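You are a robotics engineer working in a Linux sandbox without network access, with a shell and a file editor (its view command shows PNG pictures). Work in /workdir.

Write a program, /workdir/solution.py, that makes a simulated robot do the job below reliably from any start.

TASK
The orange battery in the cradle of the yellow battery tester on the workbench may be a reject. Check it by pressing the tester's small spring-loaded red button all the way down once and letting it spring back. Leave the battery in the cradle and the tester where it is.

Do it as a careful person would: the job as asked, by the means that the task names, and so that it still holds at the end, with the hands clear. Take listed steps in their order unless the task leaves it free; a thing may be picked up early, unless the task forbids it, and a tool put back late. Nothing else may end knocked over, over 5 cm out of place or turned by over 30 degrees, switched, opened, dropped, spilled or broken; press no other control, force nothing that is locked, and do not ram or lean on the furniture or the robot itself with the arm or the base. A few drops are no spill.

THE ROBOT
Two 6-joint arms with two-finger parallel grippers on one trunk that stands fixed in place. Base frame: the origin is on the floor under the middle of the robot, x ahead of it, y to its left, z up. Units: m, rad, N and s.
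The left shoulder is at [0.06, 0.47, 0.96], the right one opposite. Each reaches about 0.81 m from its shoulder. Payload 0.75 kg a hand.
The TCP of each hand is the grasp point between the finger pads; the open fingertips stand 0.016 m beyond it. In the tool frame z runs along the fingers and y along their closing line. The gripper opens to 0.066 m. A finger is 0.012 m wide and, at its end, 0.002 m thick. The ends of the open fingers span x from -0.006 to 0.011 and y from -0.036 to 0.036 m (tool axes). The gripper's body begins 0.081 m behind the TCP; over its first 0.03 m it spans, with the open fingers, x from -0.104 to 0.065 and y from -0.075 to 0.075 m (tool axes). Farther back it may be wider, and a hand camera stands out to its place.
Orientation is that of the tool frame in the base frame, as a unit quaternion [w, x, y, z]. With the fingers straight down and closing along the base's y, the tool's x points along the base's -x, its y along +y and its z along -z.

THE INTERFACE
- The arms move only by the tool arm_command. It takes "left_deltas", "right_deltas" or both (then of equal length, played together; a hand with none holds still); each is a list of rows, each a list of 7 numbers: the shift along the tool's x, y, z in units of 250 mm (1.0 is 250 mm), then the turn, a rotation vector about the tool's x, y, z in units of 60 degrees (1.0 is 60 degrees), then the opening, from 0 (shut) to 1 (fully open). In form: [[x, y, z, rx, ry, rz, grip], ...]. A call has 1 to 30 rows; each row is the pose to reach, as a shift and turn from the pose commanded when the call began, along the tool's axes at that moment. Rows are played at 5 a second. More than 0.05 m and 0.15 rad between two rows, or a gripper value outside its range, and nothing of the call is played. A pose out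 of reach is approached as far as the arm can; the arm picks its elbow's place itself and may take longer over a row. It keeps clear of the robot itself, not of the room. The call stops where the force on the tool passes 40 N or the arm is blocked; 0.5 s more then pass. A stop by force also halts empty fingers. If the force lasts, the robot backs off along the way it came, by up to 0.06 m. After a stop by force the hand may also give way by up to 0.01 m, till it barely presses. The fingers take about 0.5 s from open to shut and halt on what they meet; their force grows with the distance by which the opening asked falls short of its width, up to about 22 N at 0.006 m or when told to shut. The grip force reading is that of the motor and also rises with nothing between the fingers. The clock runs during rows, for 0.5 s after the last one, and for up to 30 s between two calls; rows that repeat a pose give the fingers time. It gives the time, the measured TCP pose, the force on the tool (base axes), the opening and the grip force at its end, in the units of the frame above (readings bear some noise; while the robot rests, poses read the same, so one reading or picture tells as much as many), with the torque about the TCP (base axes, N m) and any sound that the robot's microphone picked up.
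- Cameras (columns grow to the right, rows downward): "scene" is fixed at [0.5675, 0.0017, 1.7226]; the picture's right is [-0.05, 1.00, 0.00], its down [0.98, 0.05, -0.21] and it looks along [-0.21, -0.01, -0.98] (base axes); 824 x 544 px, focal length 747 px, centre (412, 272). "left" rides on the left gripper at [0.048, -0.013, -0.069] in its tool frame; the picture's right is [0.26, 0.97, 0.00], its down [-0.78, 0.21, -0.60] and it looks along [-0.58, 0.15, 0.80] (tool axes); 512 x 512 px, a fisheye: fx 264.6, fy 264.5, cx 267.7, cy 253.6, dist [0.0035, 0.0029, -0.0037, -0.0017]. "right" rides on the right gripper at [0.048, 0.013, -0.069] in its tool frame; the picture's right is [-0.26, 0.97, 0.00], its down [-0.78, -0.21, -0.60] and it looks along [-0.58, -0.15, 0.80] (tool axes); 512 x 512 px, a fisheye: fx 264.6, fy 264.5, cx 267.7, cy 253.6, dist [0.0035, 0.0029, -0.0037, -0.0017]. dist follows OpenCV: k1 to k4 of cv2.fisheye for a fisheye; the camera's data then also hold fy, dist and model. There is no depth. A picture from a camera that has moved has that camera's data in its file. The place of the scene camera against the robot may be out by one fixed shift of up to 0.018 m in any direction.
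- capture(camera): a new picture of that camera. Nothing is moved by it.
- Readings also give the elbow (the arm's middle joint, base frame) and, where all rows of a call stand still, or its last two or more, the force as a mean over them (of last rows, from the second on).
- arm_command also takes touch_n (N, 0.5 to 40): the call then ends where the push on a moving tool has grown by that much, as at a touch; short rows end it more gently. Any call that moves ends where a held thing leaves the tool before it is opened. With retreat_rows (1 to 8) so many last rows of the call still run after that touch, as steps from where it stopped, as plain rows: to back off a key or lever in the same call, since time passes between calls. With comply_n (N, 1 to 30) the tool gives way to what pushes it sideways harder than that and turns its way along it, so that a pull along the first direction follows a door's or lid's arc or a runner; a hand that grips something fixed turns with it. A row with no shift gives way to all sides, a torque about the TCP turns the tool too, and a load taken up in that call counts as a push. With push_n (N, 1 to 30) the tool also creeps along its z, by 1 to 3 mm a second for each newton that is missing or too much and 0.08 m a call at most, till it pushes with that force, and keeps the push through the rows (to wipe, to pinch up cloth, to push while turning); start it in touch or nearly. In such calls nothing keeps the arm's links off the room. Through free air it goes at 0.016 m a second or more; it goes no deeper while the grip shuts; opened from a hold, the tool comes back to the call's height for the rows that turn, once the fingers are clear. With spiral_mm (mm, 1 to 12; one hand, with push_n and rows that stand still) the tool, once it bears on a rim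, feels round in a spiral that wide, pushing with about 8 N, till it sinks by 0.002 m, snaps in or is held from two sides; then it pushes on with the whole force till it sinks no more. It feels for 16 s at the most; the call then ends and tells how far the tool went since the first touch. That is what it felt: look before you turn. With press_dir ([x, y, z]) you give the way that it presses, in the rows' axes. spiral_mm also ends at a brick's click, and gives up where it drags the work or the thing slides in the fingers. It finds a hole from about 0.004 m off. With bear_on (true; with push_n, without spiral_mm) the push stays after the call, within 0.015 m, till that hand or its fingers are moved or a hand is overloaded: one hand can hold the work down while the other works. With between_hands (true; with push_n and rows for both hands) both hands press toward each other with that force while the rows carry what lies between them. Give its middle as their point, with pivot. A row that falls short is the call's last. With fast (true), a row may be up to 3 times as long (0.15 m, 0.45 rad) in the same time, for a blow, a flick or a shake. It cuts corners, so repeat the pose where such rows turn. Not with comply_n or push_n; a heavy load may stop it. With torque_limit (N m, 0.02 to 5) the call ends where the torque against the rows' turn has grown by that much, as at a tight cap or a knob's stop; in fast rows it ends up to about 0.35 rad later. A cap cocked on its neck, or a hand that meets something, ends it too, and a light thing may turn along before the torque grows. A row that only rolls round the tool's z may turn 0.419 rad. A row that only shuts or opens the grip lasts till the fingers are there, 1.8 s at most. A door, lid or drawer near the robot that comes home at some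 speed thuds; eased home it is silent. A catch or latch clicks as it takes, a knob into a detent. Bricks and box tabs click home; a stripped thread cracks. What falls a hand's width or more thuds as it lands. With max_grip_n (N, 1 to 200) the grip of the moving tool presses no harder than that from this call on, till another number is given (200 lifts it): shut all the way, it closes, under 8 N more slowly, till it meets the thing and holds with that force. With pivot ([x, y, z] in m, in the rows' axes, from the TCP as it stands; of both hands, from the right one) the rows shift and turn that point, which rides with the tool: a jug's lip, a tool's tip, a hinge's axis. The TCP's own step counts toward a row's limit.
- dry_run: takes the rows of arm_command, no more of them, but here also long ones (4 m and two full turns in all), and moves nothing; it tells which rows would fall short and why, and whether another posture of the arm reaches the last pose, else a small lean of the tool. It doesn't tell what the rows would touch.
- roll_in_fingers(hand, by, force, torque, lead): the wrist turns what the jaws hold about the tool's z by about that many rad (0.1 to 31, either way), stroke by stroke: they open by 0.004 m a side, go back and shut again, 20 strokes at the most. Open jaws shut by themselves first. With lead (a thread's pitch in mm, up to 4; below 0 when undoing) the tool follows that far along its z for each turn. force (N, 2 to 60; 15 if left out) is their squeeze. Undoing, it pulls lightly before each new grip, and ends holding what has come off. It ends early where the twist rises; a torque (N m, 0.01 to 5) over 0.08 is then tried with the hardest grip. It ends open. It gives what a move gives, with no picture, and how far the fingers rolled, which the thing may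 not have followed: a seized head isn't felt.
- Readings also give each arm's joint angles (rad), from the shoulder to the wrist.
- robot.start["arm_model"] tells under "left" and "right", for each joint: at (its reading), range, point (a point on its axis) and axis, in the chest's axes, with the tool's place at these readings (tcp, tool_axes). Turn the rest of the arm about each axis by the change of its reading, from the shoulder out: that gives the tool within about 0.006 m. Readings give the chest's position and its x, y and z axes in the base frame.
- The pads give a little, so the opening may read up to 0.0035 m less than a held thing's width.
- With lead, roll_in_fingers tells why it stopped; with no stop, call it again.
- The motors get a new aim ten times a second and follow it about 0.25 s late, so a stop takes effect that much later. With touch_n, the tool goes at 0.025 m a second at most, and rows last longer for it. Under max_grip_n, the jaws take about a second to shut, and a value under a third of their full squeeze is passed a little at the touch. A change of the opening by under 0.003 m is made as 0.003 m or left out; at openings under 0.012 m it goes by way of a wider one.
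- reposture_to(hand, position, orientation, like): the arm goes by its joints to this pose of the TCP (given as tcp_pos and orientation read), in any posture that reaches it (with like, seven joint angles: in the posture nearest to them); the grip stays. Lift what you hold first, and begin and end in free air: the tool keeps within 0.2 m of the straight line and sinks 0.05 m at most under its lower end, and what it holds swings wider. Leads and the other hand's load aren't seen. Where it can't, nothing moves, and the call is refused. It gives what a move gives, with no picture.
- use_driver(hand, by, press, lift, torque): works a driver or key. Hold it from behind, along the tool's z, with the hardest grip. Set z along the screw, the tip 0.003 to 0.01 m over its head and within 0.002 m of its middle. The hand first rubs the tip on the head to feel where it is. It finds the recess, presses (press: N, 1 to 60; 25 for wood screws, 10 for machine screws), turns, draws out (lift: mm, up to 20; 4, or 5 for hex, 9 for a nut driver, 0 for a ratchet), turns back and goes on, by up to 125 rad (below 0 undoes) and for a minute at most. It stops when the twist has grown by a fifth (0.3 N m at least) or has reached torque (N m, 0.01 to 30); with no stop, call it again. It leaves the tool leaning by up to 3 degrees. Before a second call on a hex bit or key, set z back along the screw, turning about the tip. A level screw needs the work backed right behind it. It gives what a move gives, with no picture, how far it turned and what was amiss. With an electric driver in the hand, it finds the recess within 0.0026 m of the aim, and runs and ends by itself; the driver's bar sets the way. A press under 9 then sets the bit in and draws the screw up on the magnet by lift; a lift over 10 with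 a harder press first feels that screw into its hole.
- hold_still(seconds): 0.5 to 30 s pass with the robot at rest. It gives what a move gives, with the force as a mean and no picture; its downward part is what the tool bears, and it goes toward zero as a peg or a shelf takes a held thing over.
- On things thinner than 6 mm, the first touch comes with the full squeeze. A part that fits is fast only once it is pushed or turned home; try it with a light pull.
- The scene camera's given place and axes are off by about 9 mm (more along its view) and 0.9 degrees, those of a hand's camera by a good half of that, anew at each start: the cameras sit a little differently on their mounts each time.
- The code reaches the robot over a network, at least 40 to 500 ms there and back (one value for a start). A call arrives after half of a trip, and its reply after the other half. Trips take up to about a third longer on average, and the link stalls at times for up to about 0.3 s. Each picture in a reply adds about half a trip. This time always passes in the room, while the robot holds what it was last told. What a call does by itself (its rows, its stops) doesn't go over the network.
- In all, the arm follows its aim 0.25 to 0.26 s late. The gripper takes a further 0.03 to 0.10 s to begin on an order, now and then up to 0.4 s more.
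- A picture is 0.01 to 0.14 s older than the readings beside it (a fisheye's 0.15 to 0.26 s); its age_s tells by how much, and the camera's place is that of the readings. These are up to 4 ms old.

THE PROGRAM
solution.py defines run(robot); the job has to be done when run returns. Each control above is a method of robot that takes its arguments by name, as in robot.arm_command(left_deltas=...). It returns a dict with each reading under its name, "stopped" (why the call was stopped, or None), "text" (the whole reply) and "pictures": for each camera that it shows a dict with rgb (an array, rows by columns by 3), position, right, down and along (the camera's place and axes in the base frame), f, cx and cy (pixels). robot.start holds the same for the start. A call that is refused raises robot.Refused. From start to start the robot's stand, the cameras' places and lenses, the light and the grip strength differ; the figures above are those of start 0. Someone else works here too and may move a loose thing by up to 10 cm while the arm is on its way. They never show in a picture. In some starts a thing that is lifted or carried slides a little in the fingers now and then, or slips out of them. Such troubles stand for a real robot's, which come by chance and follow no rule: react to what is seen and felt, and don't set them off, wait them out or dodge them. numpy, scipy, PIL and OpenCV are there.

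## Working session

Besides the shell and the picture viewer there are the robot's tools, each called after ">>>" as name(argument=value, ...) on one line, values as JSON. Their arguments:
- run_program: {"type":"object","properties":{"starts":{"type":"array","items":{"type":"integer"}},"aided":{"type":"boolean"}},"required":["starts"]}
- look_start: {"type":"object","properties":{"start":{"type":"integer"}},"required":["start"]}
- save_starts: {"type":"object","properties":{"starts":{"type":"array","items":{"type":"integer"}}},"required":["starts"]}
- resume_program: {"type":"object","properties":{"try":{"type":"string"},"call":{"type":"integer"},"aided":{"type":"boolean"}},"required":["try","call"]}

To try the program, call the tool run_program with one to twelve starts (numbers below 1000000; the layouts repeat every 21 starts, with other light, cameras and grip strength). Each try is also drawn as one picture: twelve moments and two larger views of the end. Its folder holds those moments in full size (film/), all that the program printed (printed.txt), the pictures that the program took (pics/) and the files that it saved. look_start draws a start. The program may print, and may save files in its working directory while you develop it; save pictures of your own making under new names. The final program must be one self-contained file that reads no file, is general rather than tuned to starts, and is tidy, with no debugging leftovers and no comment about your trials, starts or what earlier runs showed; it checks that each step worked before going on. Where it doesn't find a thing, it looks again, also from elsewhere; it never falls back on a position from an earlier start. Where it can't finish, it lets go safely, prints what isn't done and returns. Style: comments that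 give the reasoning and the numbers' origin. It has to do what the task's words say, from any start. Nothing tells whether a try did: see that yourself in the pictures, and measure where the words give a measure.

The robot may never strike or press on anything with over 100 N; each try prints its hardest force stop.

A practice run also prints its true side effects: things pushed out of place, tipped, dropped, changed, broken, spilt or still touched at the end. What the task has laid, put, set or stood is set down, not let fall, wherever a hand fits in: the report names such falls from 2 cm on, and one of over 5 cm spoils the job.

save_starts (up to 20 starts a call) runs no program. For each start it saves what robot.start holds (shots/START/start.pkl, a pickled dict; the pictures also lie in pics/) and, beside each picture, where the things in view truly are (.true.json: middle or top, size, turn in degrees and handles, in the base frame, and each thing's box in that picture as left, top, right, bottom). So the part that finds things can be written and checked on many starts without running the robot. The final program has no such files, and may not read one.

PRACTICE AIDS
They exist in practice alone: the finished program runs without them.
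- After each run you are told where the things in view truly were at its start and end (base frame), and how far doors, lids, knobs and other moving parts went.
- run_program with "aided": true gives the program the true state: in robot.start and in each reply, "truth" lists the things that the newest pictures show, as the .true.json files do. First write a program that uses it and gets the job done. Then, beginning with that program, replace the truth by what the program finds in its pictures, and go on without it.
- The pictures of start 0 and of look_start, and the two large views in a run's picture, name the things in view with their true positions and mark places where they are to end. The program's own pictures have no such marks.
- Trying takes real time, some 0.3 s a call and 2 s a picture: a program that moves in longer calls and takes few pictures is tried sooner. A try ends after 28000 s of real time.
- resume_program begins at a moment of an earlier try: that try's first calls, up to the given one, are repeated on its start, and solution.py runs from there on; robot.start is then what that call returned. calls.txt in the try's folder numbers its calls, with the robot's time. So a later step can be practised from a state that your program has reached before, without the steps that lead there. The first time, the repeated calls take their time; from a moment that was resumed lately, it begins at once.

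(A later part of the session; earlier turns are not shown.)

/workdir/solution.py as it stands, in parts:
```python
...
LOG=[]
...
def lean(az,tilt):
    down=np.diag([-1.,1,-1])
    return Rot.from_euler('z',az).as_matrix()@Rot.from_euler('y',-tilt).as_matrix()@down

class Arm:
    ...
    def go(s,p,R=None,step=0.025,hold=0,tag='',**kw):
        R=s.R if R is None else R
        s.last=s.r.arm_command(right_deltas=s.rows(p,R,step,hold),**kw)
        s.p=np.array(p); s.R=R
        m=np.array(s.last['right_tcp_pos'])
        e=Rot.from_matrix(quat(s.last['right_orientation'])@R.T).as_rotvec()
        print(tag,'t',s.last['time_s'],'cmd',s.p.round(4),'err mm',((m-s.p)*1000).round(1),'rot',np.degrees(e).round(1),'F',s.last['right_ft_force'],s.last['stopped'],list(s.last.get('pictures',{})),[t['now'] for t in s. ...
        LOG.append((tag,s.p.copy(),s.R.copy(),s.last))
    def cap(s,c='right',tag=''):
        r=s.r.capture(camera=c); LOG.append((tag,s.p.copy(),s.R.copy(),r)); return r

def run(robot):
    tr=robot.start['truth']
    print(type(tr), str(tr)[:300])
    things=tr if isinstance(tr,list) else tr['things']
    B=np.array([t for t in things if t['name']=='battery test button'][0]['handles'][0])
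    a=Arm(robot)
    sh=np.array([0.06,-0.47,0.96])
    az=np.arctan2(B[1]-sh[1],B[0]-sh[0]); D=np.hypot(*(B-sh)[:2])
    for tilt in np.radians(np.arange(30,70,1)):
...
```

View /workdir/a.png

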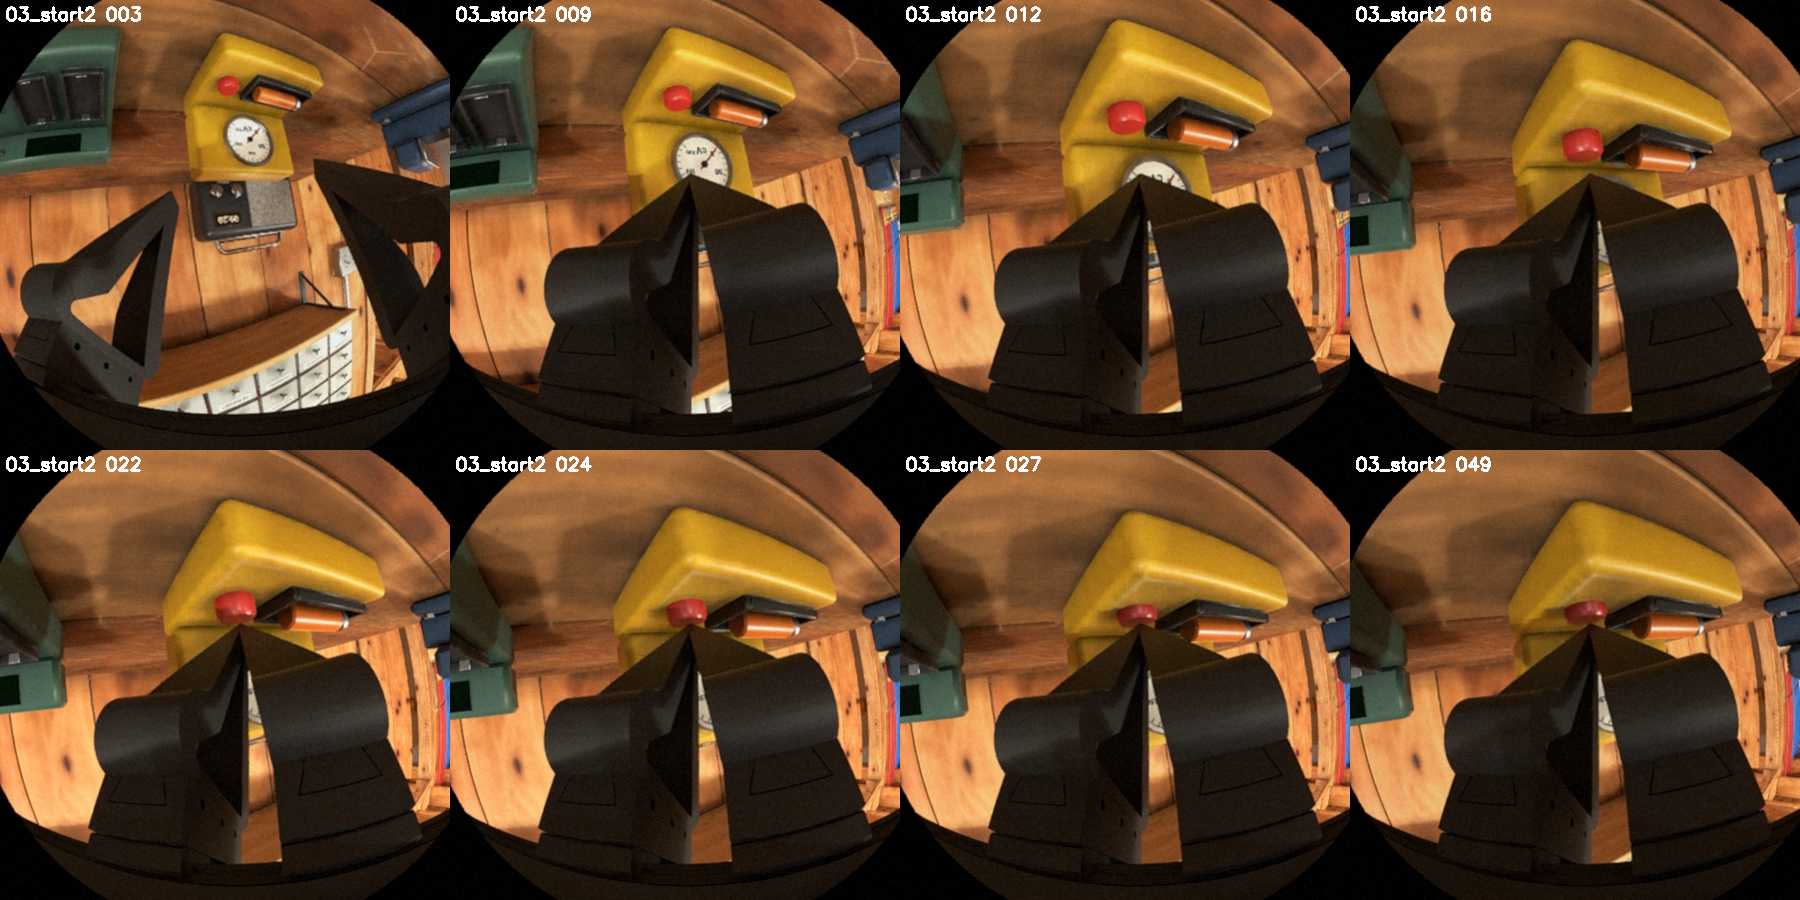

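View /workdir/b.png

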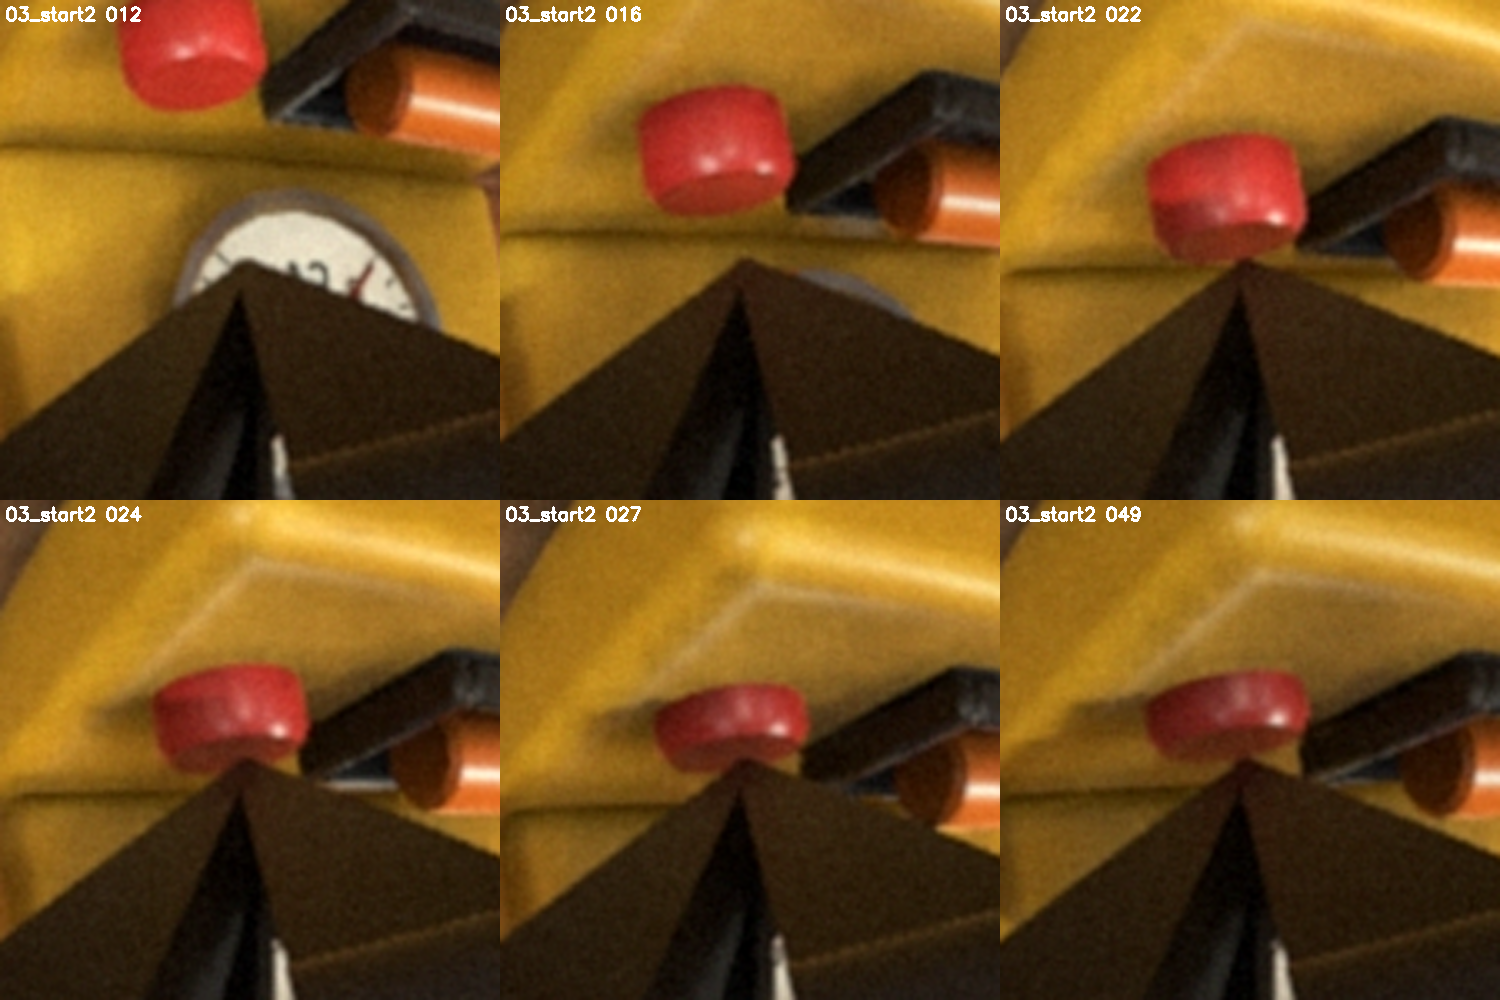

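```bash
cd /workdir && cat > kin.py <<'E'
import numpy as np,pickle
from scipy.spatial.transform import Rotation as Rot
M=pickle.load(open('shots/2/start.pkl','rb'))['arm_model']['right']
def fk(q):
    R=np.eye(3);t=np.zeros(3);P=[];A=[]
    for i in range(7):
        p=R@np.array(M['point'][i])+t;a=R@np.array(M['axis'][i])
        P.append(p);A.append(a)
        if np.linalg.norm(a)>0.5:
            Ri=Rot.from_rotvec(a*(q[i]-M['at'][i])).as_matrix()
            R=Ri@R;t=Ri@(t-p)+p
    tcp=R@np.array(M['tcp'])+t
    J=np.array([np.r_[np.cross(a,tcp-p),a] for p,a in zip(P,A)]).T
    return tcp+[0,0,0.96],J,np.array(P)+[0,0,0.96]
if __name__=='__main__':
    import sys
    np.set_printoptions(precision=2,suppress=True,linewidth=200)
    for tag,p,R,r in pickle.load(open(sys.argv[1],'rb')):
        if 'right_joint angles' not in r: continue
        q=r['right_joint angles'];tcp,J,P=fk(q)
        w=np.r_[r.get('right_mean force',r['right_ft_force']),r['right_wrist_torque']]
        print(tag,q,'r',np.linalg.norm(P[5]-P[1]).round(3),w[:3],'tau',J.T@w)
E
python3 kin.py runs/003_start2/log.pkl
python3 -c "
import pickle,numpy as np
L=pickle.load(open('runs/003_start2/log.pkl','rb'))
print(L[1][3].keys())
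print({k:v for k,v in L[1][3]['pictures']['right'].items() if k!='rgb'})
for s in range(0,40,3):
    p=pickle.load(open(f'shots/{s}/start.pkl','rb'))['pictures']['right'];print(s,p['f'],p['fy'],p['cx'],p['cy'],p['dist'],p['rgb'].shape)
"
```

```text
look [0.654, 0.522, 0.0, 1.079, 0.009, 0.661, 0.0] r 0.548 [-18.29 -13.58  -4.7 ] tau [ 0.24  1.37  0.    5.67  0.02  4.05 -0.01]
shut [0.653, 0.525, 0.0, 1.073, 0.003, 0.658, 0.003] r 0.549 [-17.36 -12.73  -5.57] tau [0.3  1.24 0.   5.06 0.12 3.21 0.05]
app0.04,0.035 [0.653, 0.681, 0.0, 0.951, 0.016, 0.628, -0.01] r 0.563 [-21.14 -15.6   -3.58] tau [0.32 1.57 0.   5.86 0.02 4.31 0.01]
app0.04,0.035 [0.651, 0.686, 0.0, 0.93, 0.019, 0.639, -0.014] r 0.565 [-24.06 -17.1   -6.01] tau [ 0.71  2.15  0.    6.47  0.01  4.27 -0.06]
app0.0,0.03 [0.651, 0.853, 0.0, 0.73, 0.017, 0.67, -0.012] r 0.584 [-27.29 -20.39  -5.36] tau [ 0.29  2.67  0.    6.45  0.01  4.72 -0.01]
app0.0,0.03 [0.651, 0.855, 0.0, 0.724, 0.017, 0.675, -0.012] r 0.585 [-28.19 -20.43  -5.3 ] tau [ 0.68  2.6   0.    6.48  0.01  4.8  -0.07]
app0,0.02 [0.649, 0.86, 0.0, 0.735, 0.021, 0.653, -0.014] r 0.584 [5.06 5.06 6.61] tau [ 0.66 -4.21  0.   -3.51  0.08 -1.48 -0.03]
app0,0.02 [0.649, 0.862, 0.0, 0.763, 0.021, 0.63, -0.017] r 0.582 [7.54 6.93 6.45] tau [ 0.72 -4.18  0.   -3.99  0.05 -1.89 -0.09]
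press0 [0.648, 0.862, 0.0, 0.768, 0.023, 0.62, -0.017] r 0.581 [7.76 6.61 6.  ] tau [ 0.38 -3.84  0.   -3.77 -0.01 -1.79 -0.06]
press1 [0.648, 0.862, 0.0, 0.782, 0.023, 0.609, -0.017] r 0.58 [8.94 7.37 5.82] tau [ 0.3  -3.67  0.   -3.86  0.03 -1.86 -0.01]
press2 [0.648, 0.864, 0.0, 0.794, 0.023, 0.597, -0.017] r 0.579 [12.44 10.33  6.33] tau [ 0.46 -4.18  0.   -4.91  0.06 -2.59 -0.02]
press3 [0.648, 0.864, 0.0, 0.805, 0.023, 0.581, -0.017] r 0.578 [13.95 11.61  6.7 ] tau [ 0.56 -4.53  0.   -5.46  0.03 -2.92 -0.06]
press4 [0.648, 0.864, 0.0, 0.805, 0.023, 0.578, -0.019] r 0.578 [11.45  9.86  6.9 ] tau [ 0.66 -4.61  0.   -5.03  0.06 -2.52 -0.05]
press5 [0.648, 0.864, 0.0, 0.808, 0.024, 0.571, -0.019] r 0.578 [10.95  9.2   7.63] tau [ 0.45 -5.17  0.   -5.27  0.03 -2.56 -0.03]
press6 [0.648, 0.864, 0.0, 0.808, 0.024, 0.567, -0.019] r 0.578 [4.78 4.37 7.13] tau [ 0.41 -4.8   0.   -3.86 -0.   -1.53 -0.06]
press7 [0.648, 0.864, 0.0, 0.812, 0.024, 0.557, -0.021] r 0.577 [7.47 6.74 8.86] tau [ 0.64 -6.04  0.   -5.17 -0.   -2.21 -0.11]
press8 [0.648, 0.866, 0.0, 0.817, 0.024, 0.539, -0.021] r 0.577 [13.5  10.58 11.29] tau [ 0.15 -7.95  0.   -7.49 -0.02 -3.55 -0.05]
press9 [0.648, 0.866, 0.0, 0.82, 0.026, 0.534, -0.021] r 0.577 [15.14 12.33 12.62] tau [ 0.46 -8.89  0.   -8.43  0.05 -3.99 -0.05]
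press10 [0.648, 0.866, 0.0, 0.822, 0.026, 0.529, -0.023] r 0.576 [12.04 10.01 12.32] tau [ 0.49 -8.67  0.   -7.71  0.04 -3.49 -0.05]
press11 [0.648, 0.866, 0.0, 0.827, 0.026, 0.513, -0.023] r 0.576 [18.1  14.55 14.64] tau [  0.44 -10.46   0.   -10.01   0.1   -4.8   -0.01]
press12 [0.648, 0.864, 0.0, 0.831, 0.026, 0.506, -0.023] r 0.576 [19.49 14.53 15.39] tau [ -0.19 -10.96   0.   -10.49   0.02  -5.01  -0.  ]
press13 [0.648, 0.864, 0.0, 0.833, 0.026, 0.503, -0.023] r 0.575 [15.48 12.05 15.46] tau [  0.14 -11.03   0.    -9.84   0.07  -4.5    0.  ]
up [0.646, 0.857, 0.0, 0.723, 0.024, 0.681, -0.021] r 0.585 [-24.98 -18.94  -5.35] tau [0.05 2.77 0.   6.09 0.03 4.4  0.03]
dict_keys(['stopped', 'text', 'taken', 'truth', 'pictures'])
{'position': array([ 0.5043, -0.1116,  1.0603]), 'right': array([-0.4568,  0.8657,  0.2046]), 'down': array([ 0.1567, -0.1481,  0.9765]), 'along': array([ 0.8757,  0.4782, -0.0679]), 'f': 264.6, 'cx': 267.7, 'cy': 253.6, 'fy': 264.5, 'dist': array([ 0.0035,  0.0029, -0.0037, -0.0017]), 'model': 'fisheye', 'age_s': 0.215}
0 264.6 264.5 267.7 253.6 [ 0.0035  0.0029 -0.0037 -0.0017] (512, 512, 3)
3 264.6 264.5 267.7 253.6 [ 0.0035  0.0029 -0.0037 -0.0017] (512, 512, 3)
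6 264.6 264.5 267.7 253.6 [ 0.0035  0.0029 -0.0037 -0.0017] (512, 512, 3)
9 264.6 264.5 267.7 253.6 [ 0.0035  0.0029 -0.0037 -0.0017] (512, 512, 3)
12 264.6 264.5 267.7 253.6 [ 0.0035  0.0029 -0.0037 -0.0017] (512, 512, 3)
15 264.6 264.5 267.7 253.6 [ 0.0035  0.0029 -0.0037 -0.0017] (512, 512, 3)
18 264.6 264.5 267.7 253.6 [ 0.0035  0.0029 -0.0037 -0.0017] (512, 512, 3)
21 264.6 264.5 267.7 253.6 [ 0.0035  0.0029 -0.0037 -0.0017] (512, 512, 3)
24 264.6 264.5 267.7 253.6 [ 0.0035  0.0029 -0.0037 -0.0017] (512, 512, 3)
27 264.6 264.5 267.7 253.6 [ 0.0035  0.0029 -0.0037 -0.0017] (512, 512, 3)
30 264.6 264.5 267.7 253.6 [ 0.0035  0.0029 -0.0037 -0.0017] (512, 512, 3)
33 264.6 264.5 267.7 253.6 [ 0.0035  0.0029 -0.0037 -0.0017] (512, 512, 3)
36 264.6 264.5 267.7 253.6 [ 0.0035  0.0029 -0.0037 -0.0017] (512, 512, 3)
39 264.6 264.5 267.7 253.6 [ 0.0035  0.0029 -0.0037 -0.0017] (512, 512, 3)
```

```bash
cd /workdir && cat > tips0.py <<'E'
import pickle,numpy as np,cv2
from scipy.spatial.transform import Rotation as Rot
def quat(q): return Rot.from_quat([q[1],q[2],q[3],q[0]]).as_matrix()
def proj(p,X):
    d=np.atleast_2d(X)-p['position'];c=np.c_[d@p['right'],d@p['down'],d@p['along']]
    r=np.hypot(c[:,0],c[:,1]);th=np.arctan2(r,c[:,2]);k=p['dist']
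    td=th*(1+k[0]*th**2+k[1]*th**4+k[2]*th**6+k[3]*th**8)
    return np.c_[p['cx']+p['f']*td*c[:,0]/r,p['cy']+p['fy']*td*c[:,1]/r]
ims=[]
for s in range(12):
    d=pickle.load(open(f'shots/{s}/start.pkl','rb'));p=d['pictures']['right']
    R=quat(d['right_orientation']);t=np.array(d['right_tcp_pos'])
    print(s,(R.T@(p['position']-t)).round(4),(R.T@p['along']).round(4),(R.T@p['right']).round(4))
    for sg in (-1,1):
        uv=proj(p,np.array([t+R@[x,sg*0.033,0.016] for x in (0.006,0.011,0,-0.006)]))
        c=uv[0].round().astype(int)
        im=p['rgb'][c[1]-35:c[1]+35,c[0]-35:c[0]+35,::-1]
        im=(255*(im/255.)**0.6).astype(np.uint8)
        im=cv2.resize(im,(280,280),interpolation=cv2.INTER_CUBIC)
        for u in uv: cv2.circle(im,tuple(((u-c+35.5)*4).astype(int)),3,(0,255,0),-1)
        ims.append(im)
cv2.imwrite('a.png',np.vstack([np.hstack(ims[i:i+6]) for i in range(0,24,6)]))
E
python3 tips0.py
```

```text
0 [ 0.0478  0.0131 -0.0683] [-0.5765 -0.1531  0.8026] [-0.2552  0.9669  0.0011]
1 [ 0.0475  0.0125 -0.0683] [-0.5776 -0.1525  0.802 ] [-2.549e-01  9.669e-01  2.000e-04]
2 [ 0.0483  0.0127 -0.0684] [-0.5777 -0.155   0.8013] [-0.2575  0.9662  0.0012]
3 [ 0.0476  0.013  -0.0685] [-0.5777 -0.1519  0.8019] [-2.555e-01  9.667e-01 -9.000e-04]
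4 [ 0.0476  0.013  -0.0683] [-0.577  -0.1534  0.8023] [-2.558e-01  9.667e-01  9.000e-04]
5 [ 0.0482  0.0132 -0.068 ] [-0.577  -0.1553  0.8018] [-0.2562  0.9667  0.0028]
6 [ 0.0514  0.0135 -0.0659] [-0.5771 -0.1523  0.8024] [-2.554e-01  9.669e-01 -1.000e-04]
7 [ 0.0482  0.0123 -0.0686] [-0.5771 -0.1547  0.8019] [-0.2576  0.9663  0.0012]
8 [ 0.0479  0.0132 -0.0684] [-0.5755 -0.1532  0.8033] [-2.579e-01  9.662e-01 -4.000e-04]
9 [ 0.0478  0.0123 -0.0687] [-0.5759 -0.1525  0.8032] [-0.2571  0.9664 -0.001 ]
10 [ 0.0474  0.0124 -0.0687] [-0.5757 -0.1524  0.8034] [-2.566e-01  9.665e-01 -7.000e-04]
11 [ 0.048   0.0125 -0.0683] [-0.5772 -0.1519  0.8024] [-2.558e-01  9.667e-01 -9.000e-04]
```

View /workdir/a.png

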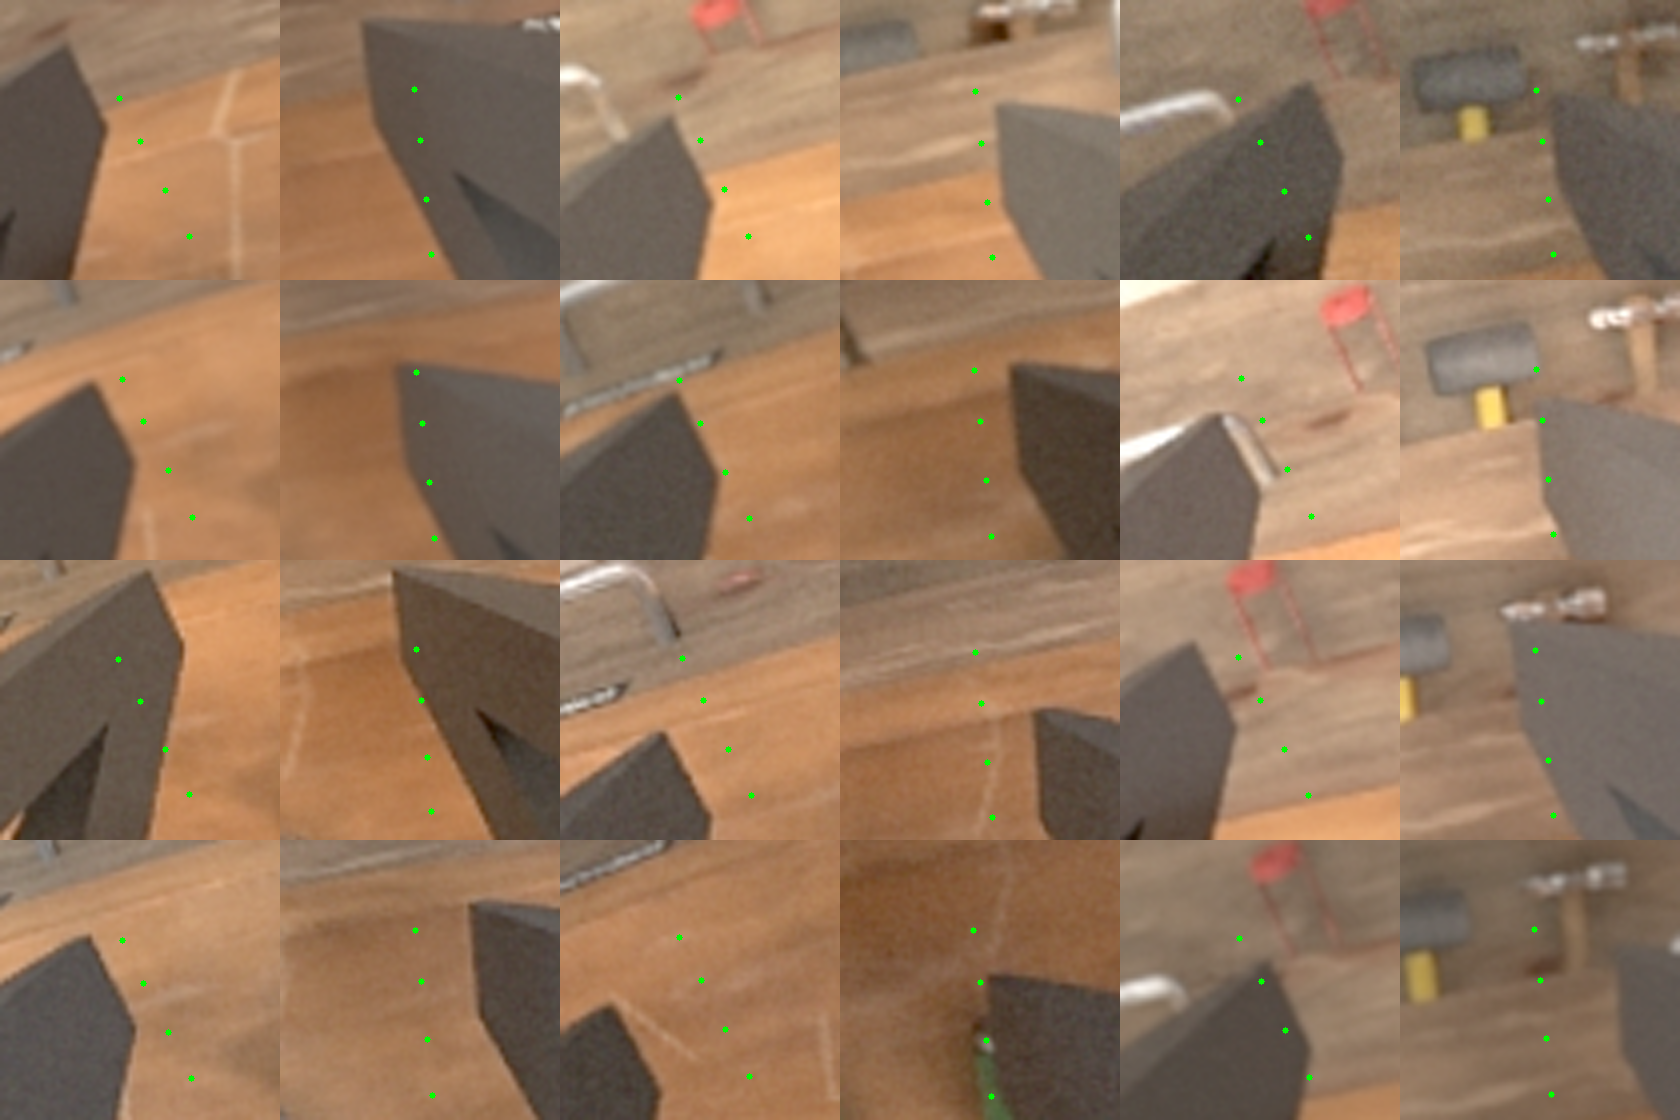

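```bash
cd /workdir && python3 - <<'E'
s=open('solution.py').read()
i=s.index('def run(robot)')
s=s[:i]+'''def now(r): return [t['now'] for t in r.get('truth',[]) if t['name']=='battery test button']
def run(robot):
    things=robot.start['truth']
    B=np.array([t for t in things if t['name']=='battery test button'][0]['handles'][0])
    a=Arm(robot)
    LOG.append(('start',a.p,a.R,robot.start))
    sh=np.array([0.06,-0.47,0.96])
    az=np.arctan2(B[1]-sh[1],B[0]-sh[0]); D=np.hypot(*(B-sh)[:2])
    tip=np.array([0.011,0,0.016])
    for tilt in np.radians(np.arange(40,58,1)):
        R=lean(az,tilt)
        if np.linalg.norm(B-R@tip-0.2*R[:,2]-sh)<0.55: break
    print('tilt',np.degrees(tilt),'az',np.degrees(az))
    z=R[:,2]; out=np.array([np.cos(az),np.sin(az),0])
    p=B-R@tip-0.07*out+[0,0,0.11]
    Rm=a.R@Rot.from_rotvec(0.5*Rot.from_matrix(a.R.T@R).as_rotvec()).as_matrix()
    a.go((a.p+p)/2,Rm,hold=2,tag='mid'); a.cap(tag='mid')
    a.go(p,R,hold=2,tag='look'); a.cap(tag='look'); a.cap('scene',tag='scene')
    a.g=0.0
    a.go(p,R,hold=3,tag='shut'); a.cap(tag='shut')
    for back,up in [(0.02,0.05),(0.0,0.03),(0,0.018)]:
        want=B-R@tip-back*out+[0,0,up]
        a.go(want+(a.p-np.array(a.last['right_tcp_pos'])),hold=2,step=0.008,tag=f'app{back},{up}')
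        a.cap(tag=f'app{up}')
    n=0
    for k in range(16):
        a.go(a.p+[0,0,-0.003],hold=2,tag=f'press{k}')
        r=a.cap(tag=f'press{k}')
        if now(r) and now(r)[0]>0.0048: n+=1
        if a.last['stopped'] or n>=3: break
    a.go(a.p+[0,0,0.04]-0.01*out,hold=2,step=0.008,tag='up')
    a.cap(tag='up')
    pickle.dump(LOG,open('log.pkl','wb'))
'''
s=s.replace("        print(tag,'t'","        if 0: print(tag,'t'")
open('solution.py','w').write(s)
E
cp solution.py exp2.py
```

```text
(no output)
```

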